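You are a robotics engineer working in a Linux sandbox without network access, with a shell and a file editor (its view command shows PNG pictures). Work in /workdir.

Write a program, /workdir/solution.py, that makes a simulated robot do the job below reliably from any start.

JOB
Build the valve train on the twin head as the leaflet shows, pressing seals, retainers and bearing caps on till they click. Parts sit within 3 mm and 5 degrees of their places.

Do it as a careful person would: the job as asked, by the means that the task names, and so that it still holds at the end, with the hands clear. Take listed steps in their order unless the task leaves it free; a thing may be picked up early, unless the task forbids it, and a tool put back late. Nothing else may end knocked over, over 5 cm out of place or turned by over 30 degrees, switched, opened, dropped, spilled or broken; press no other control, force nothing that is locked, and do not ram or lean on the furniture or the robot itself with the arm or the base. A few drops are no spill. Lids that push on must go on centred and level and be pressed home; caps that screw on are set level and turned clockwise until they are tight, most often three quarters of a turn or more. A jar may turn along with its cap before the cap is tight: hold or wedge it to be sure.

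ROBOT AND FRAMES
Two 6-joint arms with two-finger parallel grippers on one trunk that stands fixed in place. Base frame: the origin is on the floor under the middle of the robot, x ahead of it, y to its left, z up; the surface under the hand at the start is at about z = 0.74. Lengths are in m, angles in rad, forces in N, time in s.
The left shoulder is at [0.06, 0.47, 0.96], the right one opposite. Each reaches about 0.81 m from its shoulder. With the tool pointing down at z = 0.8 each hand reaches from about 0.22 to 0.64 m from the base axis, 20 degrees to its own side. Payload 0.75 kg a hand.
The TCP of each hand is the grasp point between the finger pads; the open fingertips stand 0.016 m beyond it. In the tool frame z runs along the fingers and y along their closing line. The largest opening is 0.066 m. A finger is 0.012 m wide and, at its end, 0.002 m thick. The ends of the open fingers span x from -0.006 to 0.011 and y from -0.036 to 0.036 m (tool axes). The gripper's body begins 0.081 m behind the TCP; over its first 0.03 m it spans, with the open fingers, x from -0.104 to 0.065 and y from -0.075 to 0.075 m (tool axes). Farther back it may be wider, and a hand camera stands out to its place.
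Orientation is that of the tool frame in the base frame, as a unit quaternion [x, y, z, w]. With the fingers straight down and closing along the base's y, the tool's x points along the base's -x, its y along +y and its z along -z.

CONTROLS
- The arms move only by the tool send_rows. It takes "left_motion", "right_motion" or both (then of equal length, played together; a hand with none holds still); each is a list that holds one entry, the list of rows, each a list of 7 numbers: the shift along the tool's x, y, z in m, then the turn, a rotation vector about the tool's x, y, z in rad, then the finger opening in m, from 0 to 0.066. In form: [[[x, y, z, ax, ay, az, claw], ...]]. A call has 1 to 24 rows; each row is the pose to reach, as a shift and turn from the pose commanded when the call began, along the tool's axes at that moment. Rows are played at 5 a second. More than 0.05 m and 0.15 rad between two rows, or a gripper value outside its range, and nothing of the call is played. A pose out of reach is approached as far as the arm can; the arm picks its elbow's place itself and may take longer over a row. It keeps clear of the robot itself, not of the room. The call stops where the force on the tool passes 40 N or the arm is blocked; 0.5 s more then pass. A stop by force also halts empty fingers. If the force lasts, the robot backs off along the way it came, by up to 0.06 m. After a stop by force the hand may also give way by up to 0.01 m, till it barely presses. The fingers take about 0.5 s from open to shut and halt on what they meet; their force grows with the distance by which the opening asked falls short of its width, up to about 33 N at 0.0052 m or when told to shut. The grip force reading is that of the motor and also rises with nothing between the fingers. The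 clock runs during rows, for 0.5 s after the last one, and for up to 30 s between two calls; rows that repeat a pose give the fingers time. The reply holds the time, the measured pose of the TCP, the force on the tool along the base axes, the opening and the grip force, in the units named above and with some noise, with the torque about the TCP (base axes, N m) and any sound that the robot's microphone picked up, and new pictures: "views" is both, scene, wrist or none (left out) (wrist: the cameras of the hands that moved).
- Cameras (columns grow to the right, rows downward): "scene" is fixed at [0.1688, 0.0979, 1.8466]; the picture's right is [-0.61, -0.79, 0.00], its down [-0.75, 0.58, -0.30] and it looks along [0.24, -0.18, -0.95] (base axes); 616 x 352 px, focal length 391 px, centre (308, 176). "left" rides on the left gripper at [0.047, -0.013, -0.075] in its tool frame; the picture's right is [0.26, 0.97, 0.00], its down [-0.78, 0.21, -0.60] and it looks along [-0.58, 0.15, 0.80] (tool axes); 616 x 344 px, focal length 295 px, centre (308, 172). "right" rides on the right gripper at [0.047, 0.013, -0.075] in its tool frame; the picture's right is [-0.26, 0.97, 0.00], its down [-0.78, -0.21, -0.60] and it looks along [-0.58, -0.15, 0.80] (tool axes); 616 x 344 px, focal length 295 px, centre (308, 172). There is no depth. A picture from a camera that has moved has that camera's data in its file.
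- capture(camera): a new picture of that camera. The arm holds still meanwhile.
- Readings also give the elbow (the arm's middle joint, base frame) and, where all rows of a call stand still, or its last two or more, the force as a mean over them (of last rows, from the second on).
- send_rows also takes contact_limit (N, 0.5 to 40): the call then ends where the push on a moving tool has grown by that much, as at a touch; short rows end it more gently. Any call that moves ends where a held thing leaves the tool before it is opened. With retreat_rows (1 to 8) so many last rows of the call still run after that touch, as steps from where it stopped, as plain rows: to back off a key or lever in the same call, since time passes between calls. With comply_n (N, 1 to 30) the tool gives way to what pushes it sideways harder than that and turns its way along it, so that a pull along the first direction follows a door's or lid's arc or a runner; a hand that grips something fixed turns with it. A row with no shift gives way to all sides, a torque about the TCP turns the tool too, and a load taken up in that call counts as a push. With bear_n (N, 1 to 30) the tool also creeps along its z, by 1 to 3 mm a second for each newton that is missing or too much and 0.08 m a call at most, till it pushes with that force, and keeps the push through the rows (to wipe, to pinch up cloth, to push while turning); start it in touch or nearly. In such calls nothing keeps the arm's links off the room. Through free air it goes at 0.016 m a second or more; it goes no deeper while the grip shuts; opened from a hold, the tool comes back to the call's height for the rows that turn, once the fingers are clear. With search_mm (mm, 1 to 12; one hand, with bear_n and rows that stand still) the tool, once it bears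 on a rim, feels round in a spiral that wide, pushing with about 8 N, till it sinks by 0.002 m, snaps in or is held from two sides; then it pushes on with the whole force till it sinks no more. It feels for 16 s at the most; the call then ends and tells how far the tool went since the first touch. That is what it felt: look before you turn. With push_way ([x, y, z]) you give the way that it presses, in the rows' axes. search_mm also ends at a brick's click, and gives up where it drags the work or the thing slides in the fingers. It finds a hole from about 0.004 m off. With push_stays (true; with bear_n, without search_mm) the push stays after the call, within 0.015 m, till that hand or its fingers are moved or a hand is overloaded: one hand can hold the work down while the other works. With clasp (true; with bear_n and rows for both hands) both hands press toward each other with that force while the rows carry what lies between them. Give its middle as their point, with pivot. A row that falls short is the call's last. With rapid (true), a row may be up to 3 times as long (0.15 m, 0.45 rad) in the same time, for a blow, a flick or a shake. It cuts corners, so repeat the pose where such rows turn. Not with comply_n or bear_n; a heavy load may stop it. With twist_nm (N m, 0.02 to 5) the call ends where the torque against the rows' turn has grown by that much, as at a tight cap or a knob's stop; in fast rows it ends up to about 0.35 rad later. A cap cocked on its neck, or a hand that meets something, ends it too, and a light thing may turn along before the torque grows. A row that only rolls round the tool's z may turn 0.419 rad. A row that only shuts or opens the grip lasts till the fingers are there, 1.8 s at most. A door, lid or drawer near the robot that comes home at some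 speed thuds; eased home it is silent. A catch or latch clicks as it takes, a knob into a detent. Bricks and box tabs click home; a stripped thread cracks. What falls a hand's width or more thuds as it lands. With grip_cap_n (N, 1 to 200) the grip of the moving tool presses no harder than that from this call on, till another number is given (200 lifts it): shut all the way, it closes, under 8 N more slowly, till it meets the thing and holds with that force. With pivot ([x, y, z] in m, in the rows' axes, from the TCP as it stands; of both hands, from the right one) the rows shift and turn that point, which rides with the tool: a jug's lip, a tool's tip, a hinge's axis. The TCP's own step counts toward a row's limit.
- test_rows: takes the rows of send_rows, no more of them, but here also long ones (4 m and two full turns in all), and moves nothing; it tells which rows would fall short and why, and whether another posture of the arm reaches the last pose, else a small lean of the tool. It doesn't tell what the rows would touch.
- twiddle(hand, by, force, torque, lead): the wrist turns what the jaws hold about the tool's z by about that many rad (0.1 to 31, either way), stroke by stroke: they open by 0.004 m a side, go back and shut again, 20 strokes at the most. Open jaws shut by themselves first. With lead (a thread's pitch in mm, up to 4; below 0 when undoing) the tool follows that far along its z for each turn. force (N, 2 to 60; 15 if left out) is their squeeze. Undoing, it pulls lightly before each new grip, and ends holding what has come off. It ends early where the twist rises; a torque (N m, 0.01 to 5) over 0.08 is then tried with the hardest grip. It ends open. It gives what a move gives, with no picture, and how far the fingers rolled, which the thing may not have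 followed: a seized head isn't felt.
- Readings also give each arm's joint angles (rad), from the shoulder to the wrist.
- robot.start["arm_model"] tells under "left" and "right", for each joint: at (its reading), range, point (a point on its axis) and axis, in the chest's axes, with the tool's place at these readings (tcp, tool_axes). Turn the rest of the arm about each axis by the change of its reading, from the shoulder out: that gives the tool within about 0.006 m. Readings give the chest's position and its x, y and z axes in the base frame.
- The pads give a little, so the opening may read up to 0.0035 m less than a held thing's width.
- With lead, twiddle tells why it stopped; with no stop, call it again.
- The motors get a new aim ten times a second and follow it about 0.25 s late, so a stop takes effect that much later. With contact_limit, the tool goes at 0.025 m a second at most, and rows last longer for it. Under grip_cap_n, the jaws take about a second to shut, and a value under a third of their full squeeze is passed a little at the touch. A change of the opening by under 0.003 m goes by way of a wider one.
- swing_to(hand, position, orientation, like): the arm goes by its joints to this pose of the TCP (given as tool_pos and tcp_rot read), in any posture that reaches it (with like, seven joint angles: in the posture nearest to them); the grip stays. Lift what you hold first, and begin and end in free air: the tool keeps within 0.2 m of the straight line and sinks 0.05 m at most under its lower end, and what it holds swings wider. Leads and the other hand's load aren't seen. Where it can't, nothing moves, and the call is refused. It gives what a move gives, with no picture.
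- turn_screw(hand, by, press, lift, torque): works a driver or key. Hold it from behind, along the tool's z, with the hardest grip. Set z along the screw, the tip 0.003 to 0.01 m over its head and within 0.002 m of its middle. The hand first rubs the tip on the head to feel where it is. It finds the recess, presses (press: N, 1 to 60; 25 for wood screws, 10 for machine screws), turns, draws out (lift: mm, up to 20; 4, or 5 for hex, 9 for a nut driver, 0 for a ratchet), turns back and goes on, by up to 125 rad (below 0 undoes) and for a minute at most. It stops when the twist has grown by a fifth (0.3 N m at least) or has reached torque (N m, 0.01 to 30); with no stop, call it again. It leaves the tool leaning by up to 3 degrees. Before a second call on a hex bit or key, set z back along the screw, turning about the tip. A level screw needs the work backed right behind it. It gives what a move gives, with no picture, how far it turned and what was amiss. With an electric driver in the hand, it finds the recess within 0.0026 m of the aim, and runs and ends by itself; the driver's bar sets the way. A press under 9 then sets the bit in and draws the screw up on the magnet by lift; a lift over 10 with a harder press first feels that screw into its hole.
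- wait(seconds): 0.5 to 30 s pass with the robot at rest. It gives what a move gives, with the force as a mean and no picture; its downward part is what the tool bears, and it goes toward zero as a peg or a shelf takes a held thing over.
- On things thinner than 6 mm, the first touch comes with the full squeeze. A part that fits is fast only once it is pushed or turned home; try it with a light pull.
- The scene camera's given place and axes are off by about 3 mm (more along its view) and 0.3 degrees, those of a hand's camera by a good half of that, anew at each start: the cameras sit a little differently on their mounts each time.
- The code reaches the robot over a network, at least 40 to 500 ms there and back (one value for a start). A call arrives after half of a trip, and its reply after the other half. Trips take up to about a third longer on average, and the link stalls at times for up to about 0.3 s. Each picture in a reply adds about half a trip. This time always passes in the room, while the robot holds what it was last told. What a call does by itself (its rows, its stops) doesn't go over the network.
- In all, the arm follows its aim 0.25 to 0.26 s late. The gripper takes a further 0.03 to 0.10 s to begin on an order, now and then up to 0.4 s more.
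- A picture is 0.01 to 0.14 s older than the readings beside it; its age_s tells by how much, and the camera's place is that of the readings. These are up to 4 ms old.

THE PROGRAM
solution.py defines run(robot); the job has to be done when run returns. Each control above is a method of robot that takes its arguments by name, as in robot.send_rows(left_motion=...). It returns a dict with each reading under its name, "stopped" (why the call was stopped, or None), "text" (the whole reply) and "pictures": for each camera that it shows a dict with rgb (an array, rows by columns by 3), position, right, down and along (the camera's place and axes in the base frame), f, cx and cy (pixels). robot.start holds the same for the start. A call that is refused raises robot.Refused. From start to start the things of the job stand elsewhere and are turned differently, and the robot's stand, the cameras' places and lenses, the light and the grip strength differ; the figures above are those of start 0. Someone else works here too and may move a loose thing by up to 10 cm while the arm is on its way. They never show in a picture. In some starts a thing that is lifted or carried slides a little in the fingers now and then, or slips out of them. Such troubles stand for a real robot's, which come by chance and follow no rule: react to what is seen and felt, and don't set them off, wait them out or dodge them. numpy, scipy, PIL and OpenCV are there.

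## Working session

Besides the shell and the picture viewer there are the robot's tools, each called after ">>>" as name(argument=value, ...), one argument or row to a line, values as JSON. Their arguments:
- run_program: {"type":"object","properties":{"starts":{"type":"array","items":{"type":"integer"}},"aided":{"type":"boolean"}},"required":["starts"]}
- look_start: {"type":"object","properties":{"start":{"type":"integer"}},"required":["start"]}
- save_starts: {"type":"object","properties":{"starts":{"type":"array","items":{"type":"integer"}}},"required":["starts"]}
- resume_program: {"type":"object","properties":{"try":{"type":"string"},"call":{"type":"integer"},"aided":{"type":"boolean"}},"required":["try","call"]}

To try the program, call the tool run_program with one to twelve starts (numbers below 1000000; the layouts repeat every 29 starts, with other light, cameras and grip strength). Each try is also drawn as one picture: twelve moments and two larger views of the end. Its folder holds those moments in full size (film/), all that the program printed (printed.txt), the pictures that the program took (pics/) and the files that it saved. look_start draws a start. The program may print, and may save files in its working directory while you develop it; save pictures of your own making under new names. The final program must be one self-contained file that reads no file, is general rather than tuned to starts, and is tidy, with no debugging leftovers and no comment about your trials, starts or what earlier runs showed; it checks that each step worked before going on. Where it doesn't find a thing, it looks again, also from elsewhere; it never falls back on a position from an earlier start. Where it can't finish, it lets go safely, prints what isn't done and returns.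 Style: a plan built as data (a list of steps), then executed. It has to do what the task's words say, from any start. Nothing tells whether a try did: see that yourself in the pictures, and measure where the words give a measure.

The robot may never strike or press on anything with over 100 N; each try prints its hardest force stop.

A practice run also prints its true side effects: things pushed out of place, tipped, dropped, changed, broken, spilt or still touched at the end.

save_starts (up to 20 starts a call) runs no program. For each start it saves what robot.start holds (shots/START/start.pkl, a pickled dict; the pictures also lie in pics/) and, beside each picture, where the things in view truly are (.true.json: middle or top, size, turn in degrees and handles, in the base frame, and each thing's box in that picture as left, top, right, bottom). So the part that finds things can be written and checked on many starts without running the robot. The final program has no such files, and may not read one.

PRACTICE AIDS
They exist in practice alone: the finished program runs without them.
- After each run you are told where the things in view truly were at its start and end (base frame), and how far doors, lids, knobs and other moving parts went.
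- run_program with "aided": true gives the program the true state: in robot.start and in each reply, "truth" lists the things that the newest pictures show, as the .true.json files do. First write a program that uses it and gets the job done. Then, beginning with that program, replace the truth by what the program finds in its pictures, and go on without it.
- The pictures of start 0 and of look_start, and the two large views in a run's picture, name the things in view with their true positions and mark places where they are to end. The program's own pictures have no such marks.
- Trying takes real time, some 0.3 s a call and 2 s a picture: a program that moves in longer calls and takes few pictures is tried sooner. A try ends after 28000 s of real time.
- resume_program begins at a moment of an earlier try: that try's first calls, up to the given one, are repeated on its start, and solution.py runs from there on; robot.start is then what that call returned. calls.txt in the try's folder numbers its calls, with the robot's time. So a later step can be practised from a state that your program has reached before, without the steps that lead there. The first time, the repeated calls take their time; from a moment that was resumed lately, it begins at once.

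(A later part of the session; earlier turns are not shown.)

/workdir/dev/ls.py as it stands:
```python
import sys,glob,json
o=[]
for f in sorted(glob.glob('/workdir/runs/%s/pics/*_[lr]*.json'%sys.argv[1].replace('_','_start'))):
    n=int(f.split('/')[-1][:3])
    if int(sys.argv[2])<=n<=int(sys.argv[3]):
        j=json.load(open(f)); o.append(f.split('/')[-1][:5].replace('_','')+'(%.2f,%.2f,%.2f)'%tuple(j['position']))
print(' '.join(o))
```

View /workdir/v/a.png

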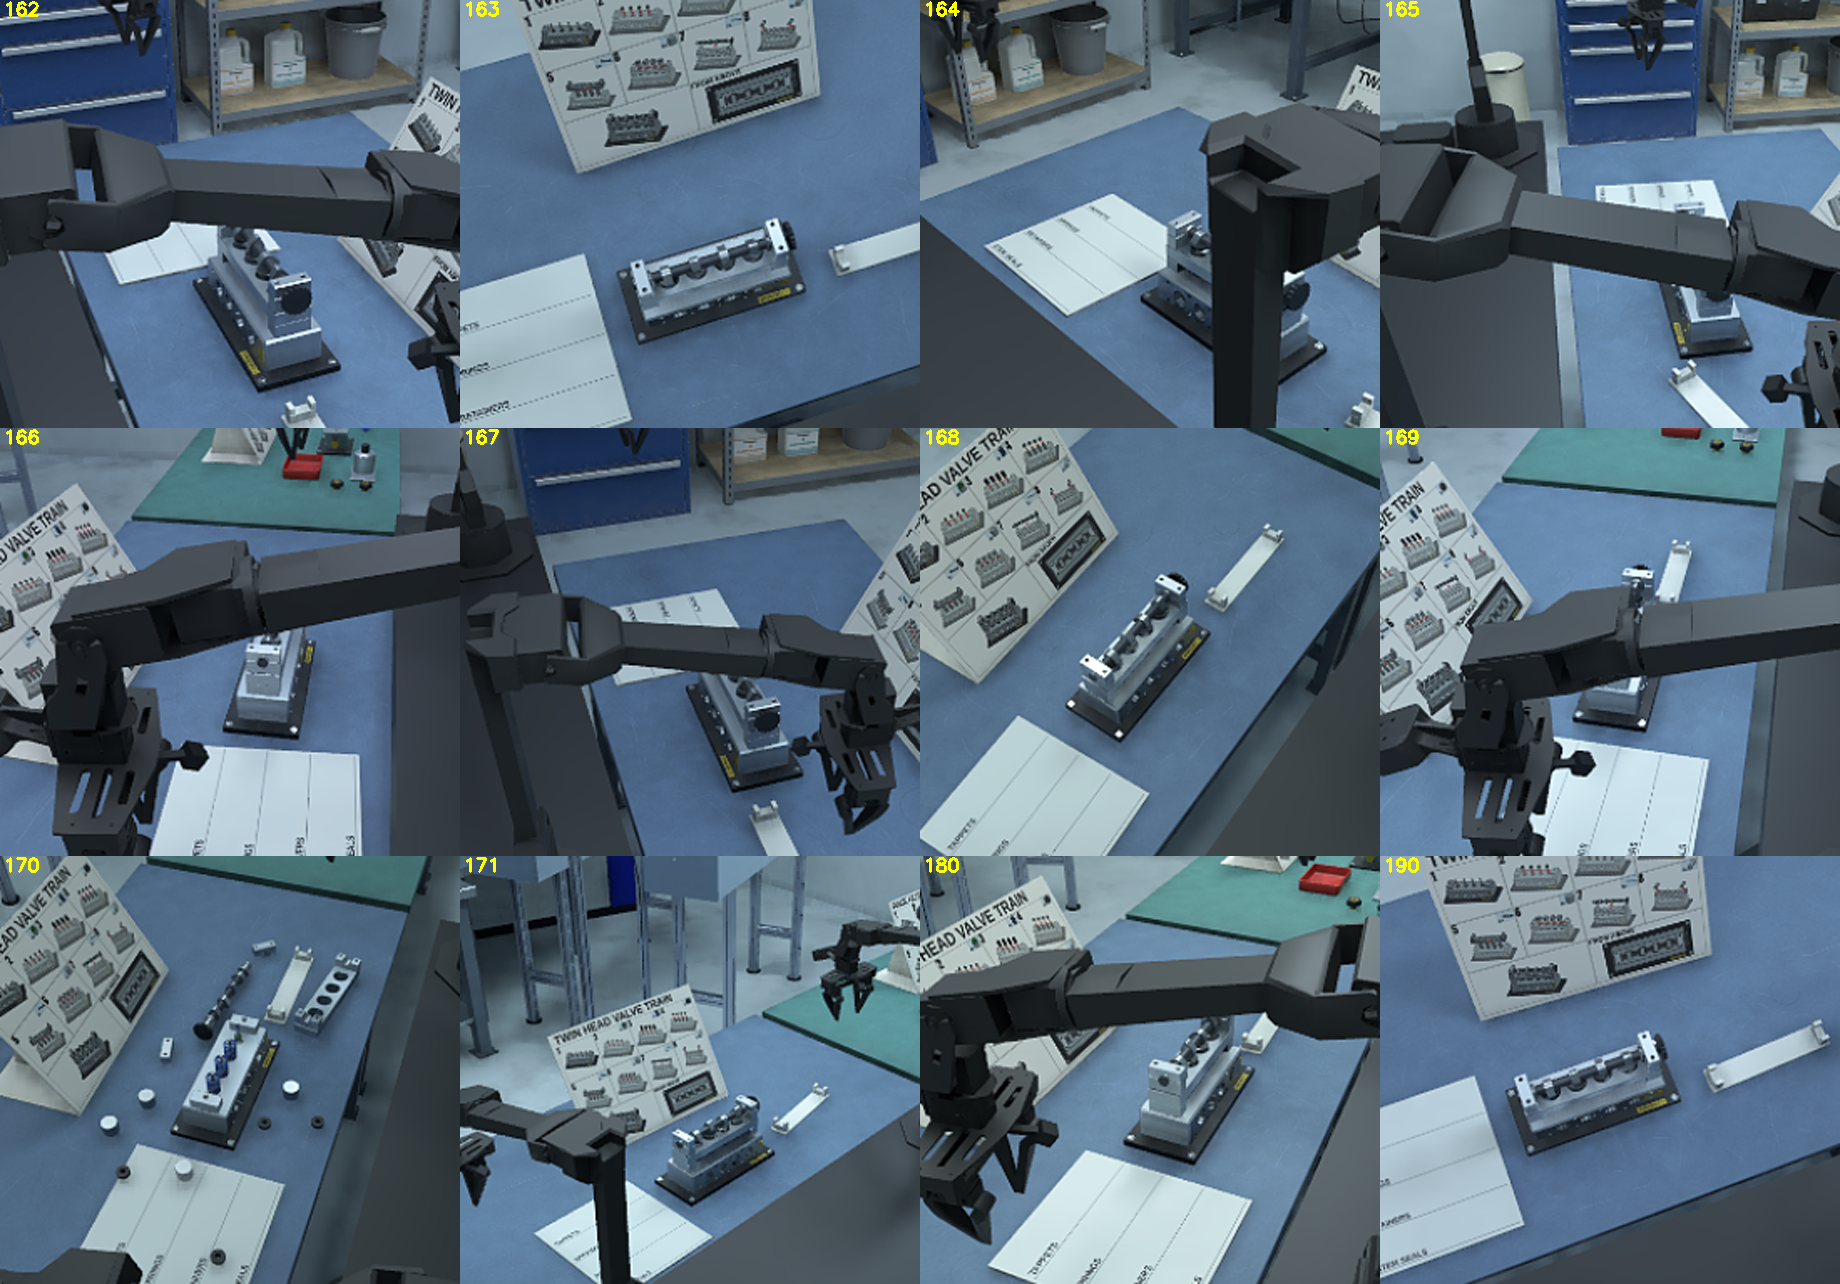

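```bash
cd /workdir; export OMP_NUM_THREADS=1; cat dev/lobes.py | head -30; cat dev/pics.py; for s in 180 165 167 168 169 171; do echo $s; python dev/ls.py 031_$s 400 700 | tr ' ' '\n' | tail -24 | tr '\n' ' '; echo; done; python dev/pics.py 031_170 3 0.8 183r 185r 190r 195r 199l 203r 204r 205r 206r
```

```text
import sys,glob,json,cv2,numpy as np
# the seat check of the camshaft: the wrist picture that sees the shaft most from the side, late in the run
run=sys.argv[1]; ims=[]
H=eval(sys.argv[2])
for s,(x,y) in H.items():
    fs=sorted(glob.glob(f'/workdir/runs/{run}_start{s}/pics/*_[lr]*.json'))
    J=[json.load(open(f)) for f in fs]
    best=None
    for i in range(len(J)-1,len(J)-22,-1):
        j=J[i]; d=np.array([(x,y+k,.866) for k in (-.063,-.021,.021,.063)])-j['position']
        z=d@j['along']; u=308+295*(d@j['right'])/z; v=172+295*(d@j['down'])/z
        n=((z>.03)&(z<.3)&(u>0)&(u<616)&(v>0)&(v<344)).sum()
        c=np.linalg.norm(d.mean(0))
        if n>=4 and c>.13 and best is None: best=i
    i=best if best is not None else len(J)-1
    im=cv2.imread(fs[i][:-4]+'png')[:344]
    im=np.ascontiguousarray((255*(im/255)**.8).astype(np.uint8)[::-1,::-1]); cv2.putText(im,f"{s} {fs[i].split('/')[-1][:5]}",(3,15),0,.55,(0,255,255),2); ims.append(im)
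while len(ims)%3: ims.append(ims[0]*0)
cv2.imwrite('/workdir/v/a.png',np.vstack([np.hstack(ims[i:i+3]) for i in range(0,len(ims),3)]))
import sys,cv2,numpy as np
# run cols scale names...
run,cols,sc=sys.argv[1].replace('_','_start'),int(sys.argv[2]),float(sys.argv[3]); ims=[]
for n in sys.argv[4:]:
    im=cv2.imread(f"/workdir/runs/{run}/pics/{int(n[:-1]):03d}_{dict(l='left',r='right',s='scene')[n[-1]]}.png")[:344]
    im=np.ascontiguousarray(cv2.resize((255*(im/255)**.8).astype(np.uint8),None,fx=sc,fy=sc,interpolation=cv2.INTER_AREA if sc<1 else cv2.INTER_CUBIC)[::-1,::-1]); cv2.putText(im,n,(3,13),0,.45,(0,255,255),1); ims.append(im)
while len(ims)%cols: ims.append(ims[0]*0)
cv2.imwrite('/workdir/v/a.png',np.vstack([np.hstack(ims[i:i+cols]) for i in range(0,len(ims),cols)]))
180
546l(0.29,0.02,1.00) 549r(0.50,-0.10,1.09) 551r(0.32,-0.04,1.02) 552r(0.49,-0.09,1.09) 554r(0.50,-0.22,0.87) 555r(0.50,-0.18,0.81) 560r(0.56,-0.31,0.85) 567r(0.54,-0.23,1.09) 568r(0.46,-0.17,0.94) 570r(0.47,-0.18,0.86) 575r(0.39,-0.05,0.96) 576r(0.39,-0.05,0.95) 585r(0.33,-0.11,1.02) 586r(0.62,-0.38,0.90) 587r(0.62,-0.37,0.85) 593r(0.41,-0.14,0.98) 594r(0.41,-0.14,0.97) 607r(0.48,-0.39,0.89) 608r(0.49,-0.38,0.85) 613r(0.24,-0.02,0.89) 621l(0.25,0.04,0.90) 622l(0.26,0.04,0.85) 627l(0.42,0.15,0.99) 628l(0.42,0.15,0.97) 
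165
498l(0.38,0.05,0.95) 510l(0.29,0.10,0.99) 511l(0.48,0.09,0.88) 512l(0.50,0.07,0.83) 518l(0.37,-0.00,0.94) 519l(0.37,-0.00,0.93) 530l(0.29,0.02,0.99) 532r(0.38,-0.24,1.10) 533r(0.43,-0.34,0.95) 534r(0.42,-0.32,0.87) 540r(0.41,-0.05,0.97) 541r(0.41,-0.05,0.96) 549r(0.34,-0.12,1.02) 550r(0.49,-0.48,0.90) 551r(0.49,-0.47,0.85) 556r(0.41,-0.14,0.99) 557r(0.41,-0.14,0.97) 572r(0.49,-0.10,0.88) 574r(0.51,-0.09,0.83) 579r(0.26,0.04,0.88) 586l(0.31,0.14,0.90) 587l(0.31,0.13,0.85) 593l(0.41,0.15,0.99) 594l(0.41,0.15,0.97) 
167
516l(0.42,0.27,1.06) 516r(0.43,-0.26,1.06) 517l(0.48,0.27,1.06) 517r(0.48,-0.26,1.06) 519r(0.26,0.08,0.91) 521r(0.26,0.10,0.87) 528r(0.39,-0.22,0.95) 529r(0.39,-0.22,0.94) 544r(0.30,-0.24,0.99) 545r(0.33,-0.21,1.09) 546r(0.37,-0.28,1.09) 547r(0.29,-0.24,0.95) 548r(0.30,-0.24,0.86) 553r(0.39,-0.14,0.98) 554r(0.39,-0.14,0.96) 563r(0.30,-0.17,1.03) 564r(0.45,-0.38,0.90) 565r(0.46,-0.37,0.85) 570r(0.41,-0.24,0.99) 571r(0.41,-0.24,0.98) 581r(0.51,-0.24,0.89) 582r(0.53,-0.23,0.84) 587r(0.40,-0.05,0.98) 588r(0.41,-0.06,0.96) 
168
533r(0.30,-0.13,0.86) 538r(0.45,-0.15,0.97) 539r(0.44,-0.15,0.96) 551r(0.35,-0.20,1.00) 552r(0.49,-0.32,1.09) 554r(0.56,-0.36,1.11) 555r(0.52,-0.27,0.94) 556r(0.53,-0.29,0.86) 565r(0.45,-0.12,0.97) 566r(0.45,-0.12,0.95) 574r(0.35,-0.14,1.03) 575r(0.33,-0.14,0.89) 576r(0.34,-0.15,0.84) 581r(0.46,-0.22,0.98) 582r(0.46,-0.22,0.97) 598r(0.64,-0.46,0.85) 599r(0.60,-0.39,0.88) 600r(0.58,-0.36,0.89) 601r(0.59,-0.34,0.85) 608r(0.30,-0.12,0.89) 615l(0.28,-0.03,0.87) 616l(0.30,-0.04,0.83) 620l(0.47,0.12,0.96) 621l(0.47,0.12,0.95) 
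169
440l(0.38,0.06,0.95) 450l(0.30,0.11,1.00) 452r(0.48,-0.08,0.87) 453r(0.51,-0.07,0.83) 458r(0.41,-0.14,0.94) 459r(0.41,-0.14,0.93) 471r(0.30,-0.14,0.99) 472r(0.54,-0.31,1.09) 474r(0.59,-0.25,0.94) 475r(0.59,-0.26,0.86) 484r(0.40,-0.06,0.96) 485r(0.40,-0.06,0.95) 497r(0.30,-0.08,1.02) 498r(0.48,-0.41,0.90) 500r(0.48,-0.40,0.85) 504r(0.41,-0.15,0.98) 505r(0.41,-0.15,0.97) 514r(0.48,-0.12,0.90) 515r(0.49,-0.11,0.85) 520r(0.27,-0.04,0.89) 528l(0.31,0.06,0.90) 529l(0.31,0.06,0.85) 534l(0.42,0.15,0.99) 535l(0.42,0.15,0.97) 
171
458r(0.36,-0.16,0.93) 468r(0.29,-0.20,0.99) 470l(0.32,0.20,0.91) 471l(0.33,0.20,0.86) 476l(0.25,0.04,0.90) 483r(0.24,-0.05,0.91) 485r(0.25,-0.04,0.86) 490r(0.39,-0.19,0.97) 491r(0.39,-0.19,0.96) 505r(0.29,-0.24,0.99) 506r(0.43,-0.39,1.11) 507r(0.44,-0.48,0.96) 508r(0.44,-0.47,0.88) 514r(0.41,-0.14,0.98) 515r(0.41,-0.15,0.96) 522r(0.29,-0.18,1.03) 523r(0.49,-0.23,0.90) 524r(0.50,-0.21,0.85) 529r(0.41,-0.24,0.99) 530r(0.41,-0.25,0.97) 543r(0.44,-0.31,0.89) 544r(0.45,-0.30,0.84) 550r(0.40,-0.06,0.98) 551r(0.41,-0.06,0.96) 
```

View /workdir/v/a.png

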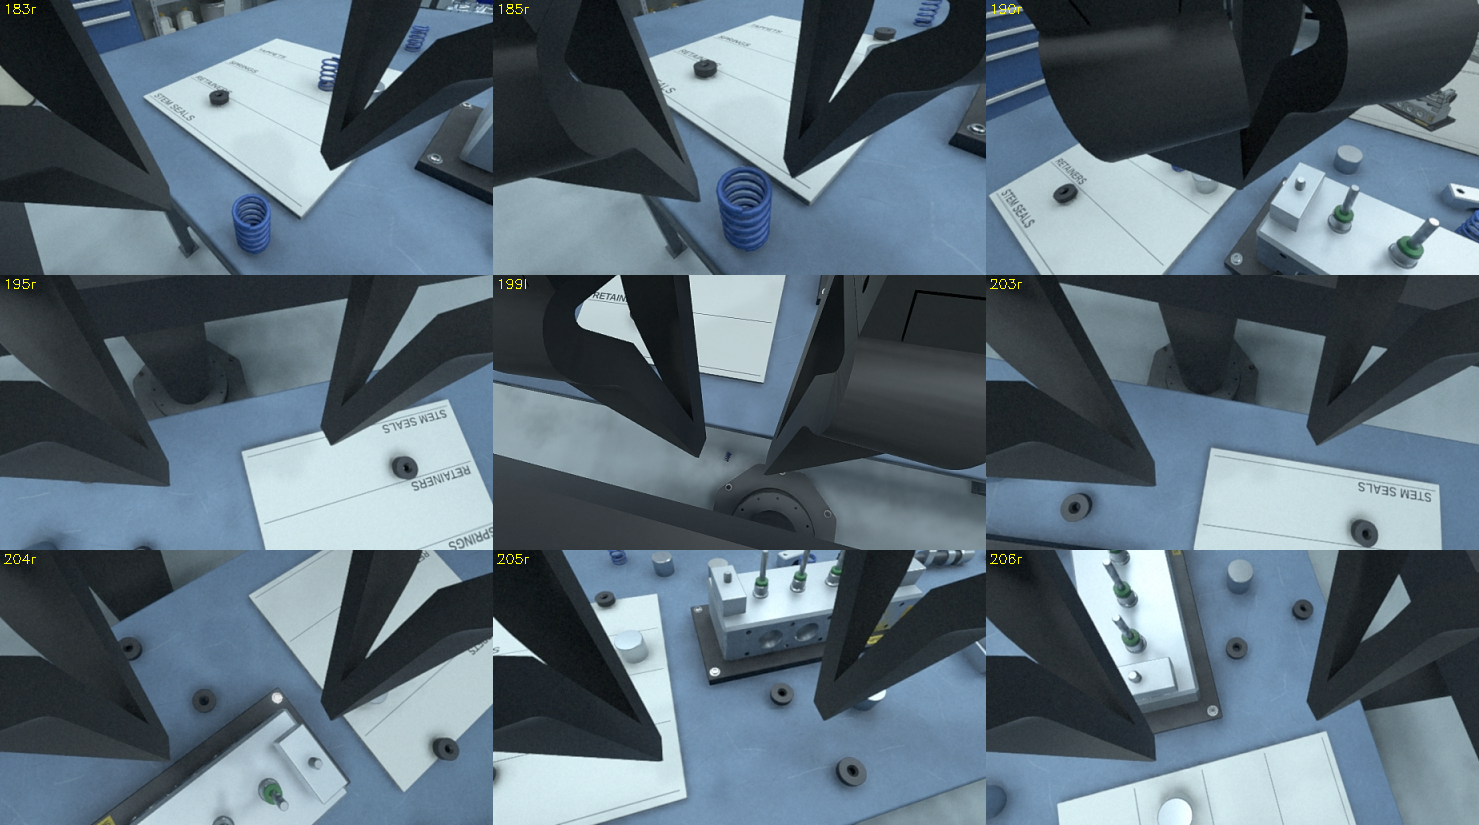

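```bash
cd /workdir; export OMP_NUM_THREADS=1; python dev/lobes.py 031 "{180:(.425,0),190:(.425,.1),162:(.425,0),163:(.425,.05),164:(.425,-.1),165:(.425,0),166:(.375,-.05),167:(.425,-.1),168:(.475,-.05),169:(.425,0),171:(.425,-.1)}" && cp v/a.png v/lobes31.png; python - <<'E'
import cv2,numpy as np
ims=[]
for s,n in ((180,'549_right'),(165,'530_left'),(167,'544_right'),(168,'551_right'),(169,'471_right'),(171,'505_right')):
    im=cv2.imread(f'/workdir/runs/031_start{s}/pics/{n}.png')[:344]
    if s==180: im=cv2.imread(f'/workdir/runs/031_start{s}/pics/546_left.png')[:344]
    im=np.ascontiguousarray((255*(im/255)**.8).astype(np.uint8)[::-1,::-1]); cv2.putText(im,str(s),(3,15),0,.55,(0,255,255),2); ims.append(im)
cv2.imwrite('/workdir/v/tap31.png',np.vstack([np.hstack(ims[i:i+3]) for i in (0,3)]))
E
```

```text
(no output)
```

View /workdir/v/lobes31.png

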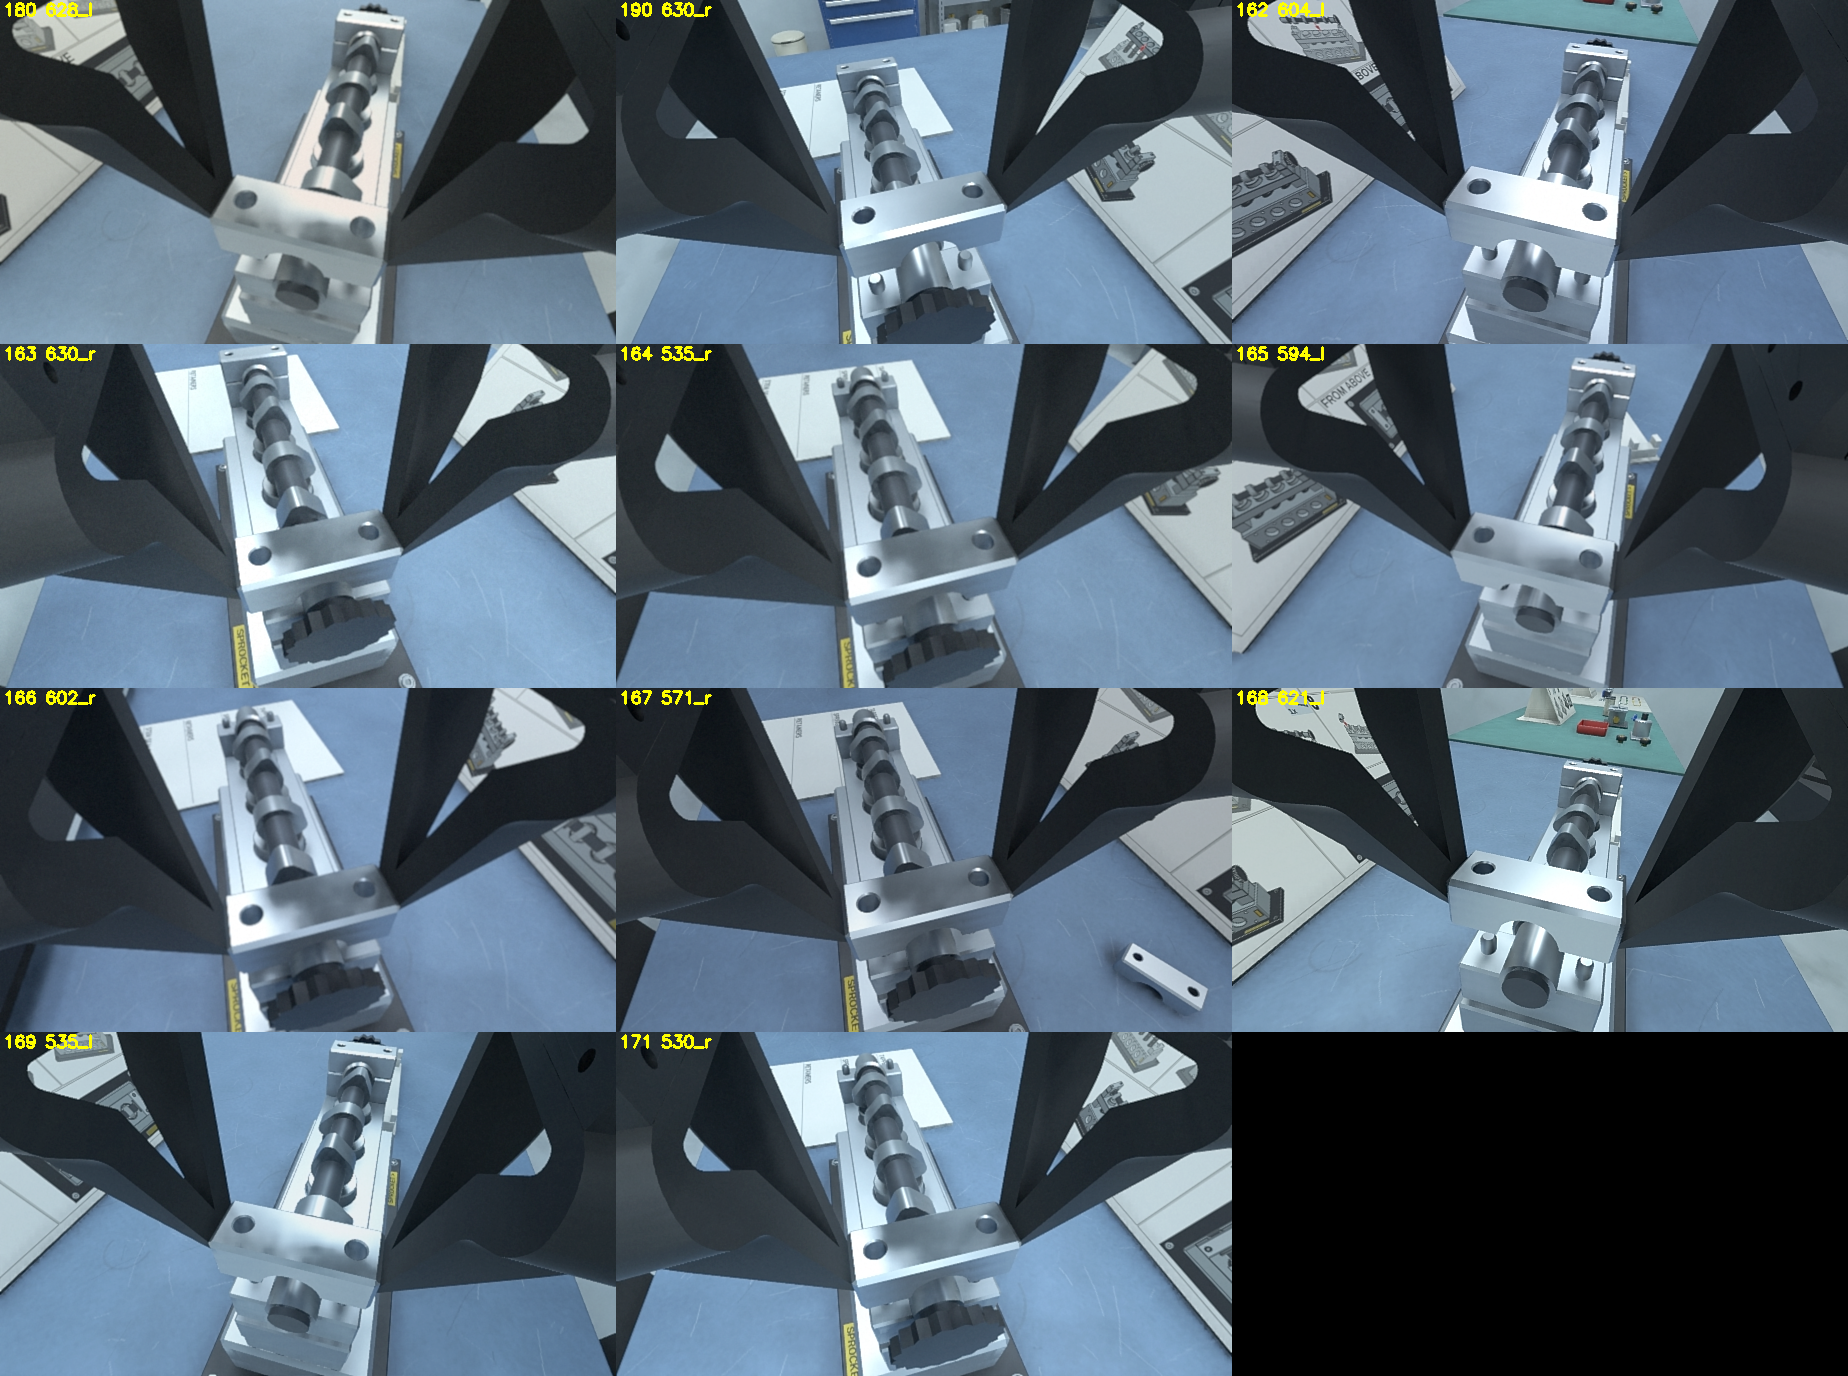

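View /workdir/v/tap31.png

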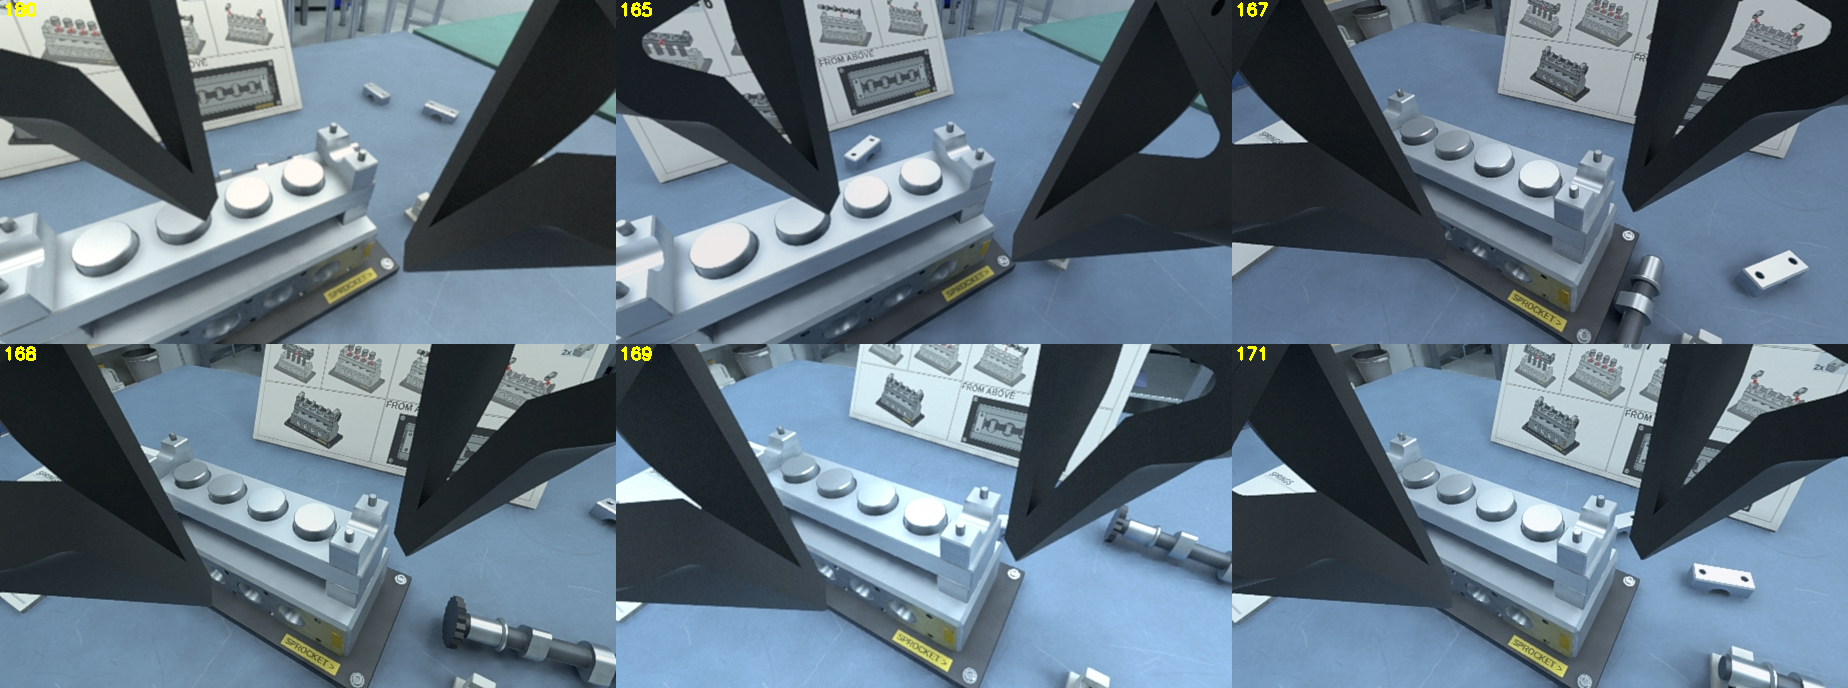

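View /workdir/runs/031_start167/film.png

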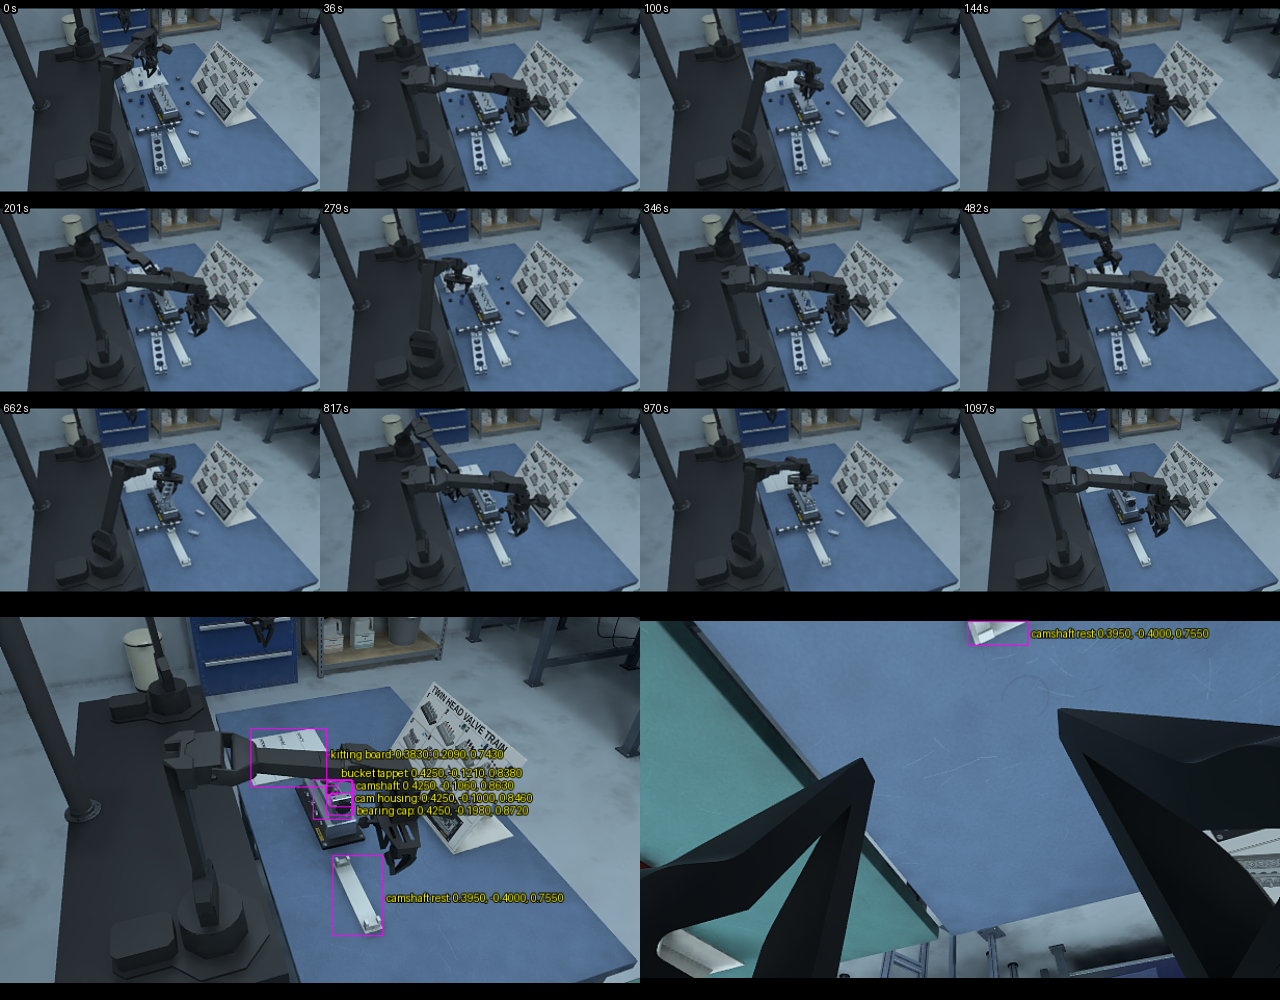

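```bash
cd /workdir; cmp solution.py old/final_030.py && echo kept; tail -2 runs/031_start167/calls.txt; cat > solution.py <<'E'
def run(robot):
    reply = robot.capture(camera="scene")
    for thing in reply.get("truth", []):
        print(thing["name"], thing.get("centre"), thing.get("yaw"), thing.get("tilt"))
E
```

```text
kept
548 1093.1 s send_rows
549 1097.0 s send_rows
```

>>> resume_program(
  try="runs/031_start167",
  call=549,
  aided=true,
)

```text
start 167: the program ran to its end; ended at 1097 s after 1 calls; force stops 0; side effects: none; picture: runs/032_start167/film.png
truly, at the start (base frame, m): blue valve spring middle [0.495, 0.206, 0.764], turned -145.0 degrees; bucket tappet middle [0.477, 0.075, 0.756], turned -98.0 degrees; blue valve spring middle [0.305, 0.305, 0.764], turned -31.0 degrees; bucket tappet middle [0.248, 0.406, 0.752], turned 119.0 degrees; blue valve spring middle [0.351, 0.127, 0.764], turned 56.0 degrees; bucket tappet middle [0.594, 0.123, 0.752], turned -118.0 degrees; blue valve spring middle [0.311, -0.04, 0.758], turned 90.0 degrees; bucket tappet middle [0.242, 0.131, 0.756], turned -158.0 degrees; cam housing middle [0.293, -0.411, 0.764], turned -101.0 degrees; camshaft middle [0.344, -0.255, 0.756], turned -180.0 degrees; stem seal middle [0.533, 0.363, 0.746], turned 103.0 degrees; spring retainer middle [0.254, 0.005, 0.745], turned -166.0 degrees; stem seal middle [0.366, 0.231, 0.752], turned 175.0 degrees; spring retainer middle [0.332, 0.022, 0.745], turned 20.0 degrees; stem seal middle [0.289, -0.142, 0.746], turned -91.0 degrees; spring retainer middle [0.563, -0.12, 0.745], turned 79.0 degrees
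truly, at the end (base frame, m): blue valve spring middle [0.425, -0.037, 0.82], turned -174.0 degrees; blue valve spring middle [0.425, -0.079, 0.82], turned 15.0 degrees; bucket tappet middle [0.425, -0.121, 0.838], turned 45.0 degrees; blue valve spring middle [0.425, -0.121, 0.82], turned 56.0 degrees; bucket tappet middle [0.425, -0.037, 0.838], turned -162.0 degrees; cam housing middle [0.425, -0.1, 0.846], turned 90.0 degrees; camshaft middle [0.425, -0.106, 0.863], turned -90.0 degrees; stem seal middle [0.425, -0.079, 0.812], turned 178.0 degrees; stem seal middle [0.425, -0.121, 0.812], turned 71.0 degrees; spring retainer middle [0.425, -0.163, 0.841], turned 4.0 degrees; stem seal middle [0.425, -0.037, 0.812], turned 111.0 degrees; bearing cap middle [0.425, -0.198, 0.872], turned 91.0 degrees; camshaft rest middle [0.395, -0.4, 0.755], turned -90.0 degrees; kitting board middle [0.383, 0.209, 0.743], turned -90.0 degrees
blue valve spring [0.425, -0.037, 0.82] -174.0 0
blue valve spring [0.425, -0.079, 0.82] 15.0 0
bucket tappet [0.425, -0.121, 0.838] 45.0 0
blue valve spring [0.425, -0.121, 0.82] 56.0 0
bucket tappet [0.425, -0.037, 0.838] -162.0 0
blue valve spring [0.425, -0.163, 0.82] 75.0 0
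cam housing [0.425, -0.1, 0.846] 90.0 0
camshaft [0.425, -0.106, 0.863] -90.0 0
stem seal [0.425, -0.079, 0.812] 178.0 0
stem seal [0.425, -0.121, 0.812] 71.0 0
spring retainer [0.425, -0.163, 0.841] 4.0 0
stem seal [0.425, -0.163, 0.812] -105.0 0
spring retainer [0.425, -0.037, 0.841] 94.0 0
stem seal [0.425, -0.037, 0.812] 111.0 0
spring retainer [0.425, -0.079, 0.841] 104.0 0
bearing cap [0.425, -0.002, 0.872] 91.0 0
```

```bash
cd /workdir; cp old/final_030.py solution.py; cmp solution.py runs/031_start171/solution.py && echo restored; ls -dt runs/* | head -2
```

```text
restored
runs/032_start167
runs/031_start190
```

```bash
cd /workdir; cmp solution.py runs/031_start171/solution.py && echo "identical to the tested file"; wc -l solution.py; sed -n 1,30p solution.py; grep -nE "\bnote\(|\bmark\(|open\(|pickle|truth|imwrite|np\.load|np\.save|/workdir|TODO|debug|trial|time\.sleep" solution.py; grep -n "print(" solution.py; cd /tmp && python -c "
import importlib.util as u; s=u.spec_from_file_location('s','/workdir/solution.py'); m=u.module_from_spec(s); s.loader.exec_module(m); print(callable(m.run), len(m.PLAN))"; grep -h "slipped" /workdir/runs/031_start*/printed.txt
```

```text
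identical to the tested file
2607 solution.py
"""Builds the valve train on the twin head.

Both hand cameras survey the table. Wire models fitted to the pictures give the head, the arms' errors and the loose
parts. Then the steps of PLAN, at the end of this file, are done in order. For each part an arm and a grip are chosen,
if need be with a stop on the table to turn it over or hand it across. The part is sighted before it is taken and again
in the fingers, together with its seat, lowered by feel, and checked by its click or by another look.
"""
import copy
import itertools
import math
import re
from collections import namedtuple
from contextlib import suppress
from functools import cached_property

import cv2
import numpy as np
from scipy.optimize import least_squares, linear_sum_assignment
from scipy.spatial.transform import Rotation

cv2.setNumThreads(1)
MM = 1e-3
DEG = math.pi / 180
EX, EY, EZ = np.eye(3)
HANDS = ("left", "right")


class Mishap(Exception):
    """Something did not go as planned."""

2578:            print(f"{kind.name}: {mishap}")
2588:        print(f"{move.part.kind.name}: {mishap}")
2602:            print("Done:", steps.pop(0).words)
2604:        print("Giving up:", mishap)
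2606:            print("Not done:", step.words)
True 7
valve spring: it has slipped out of the fingers
camshaft: it has slipped out of the fingers
```

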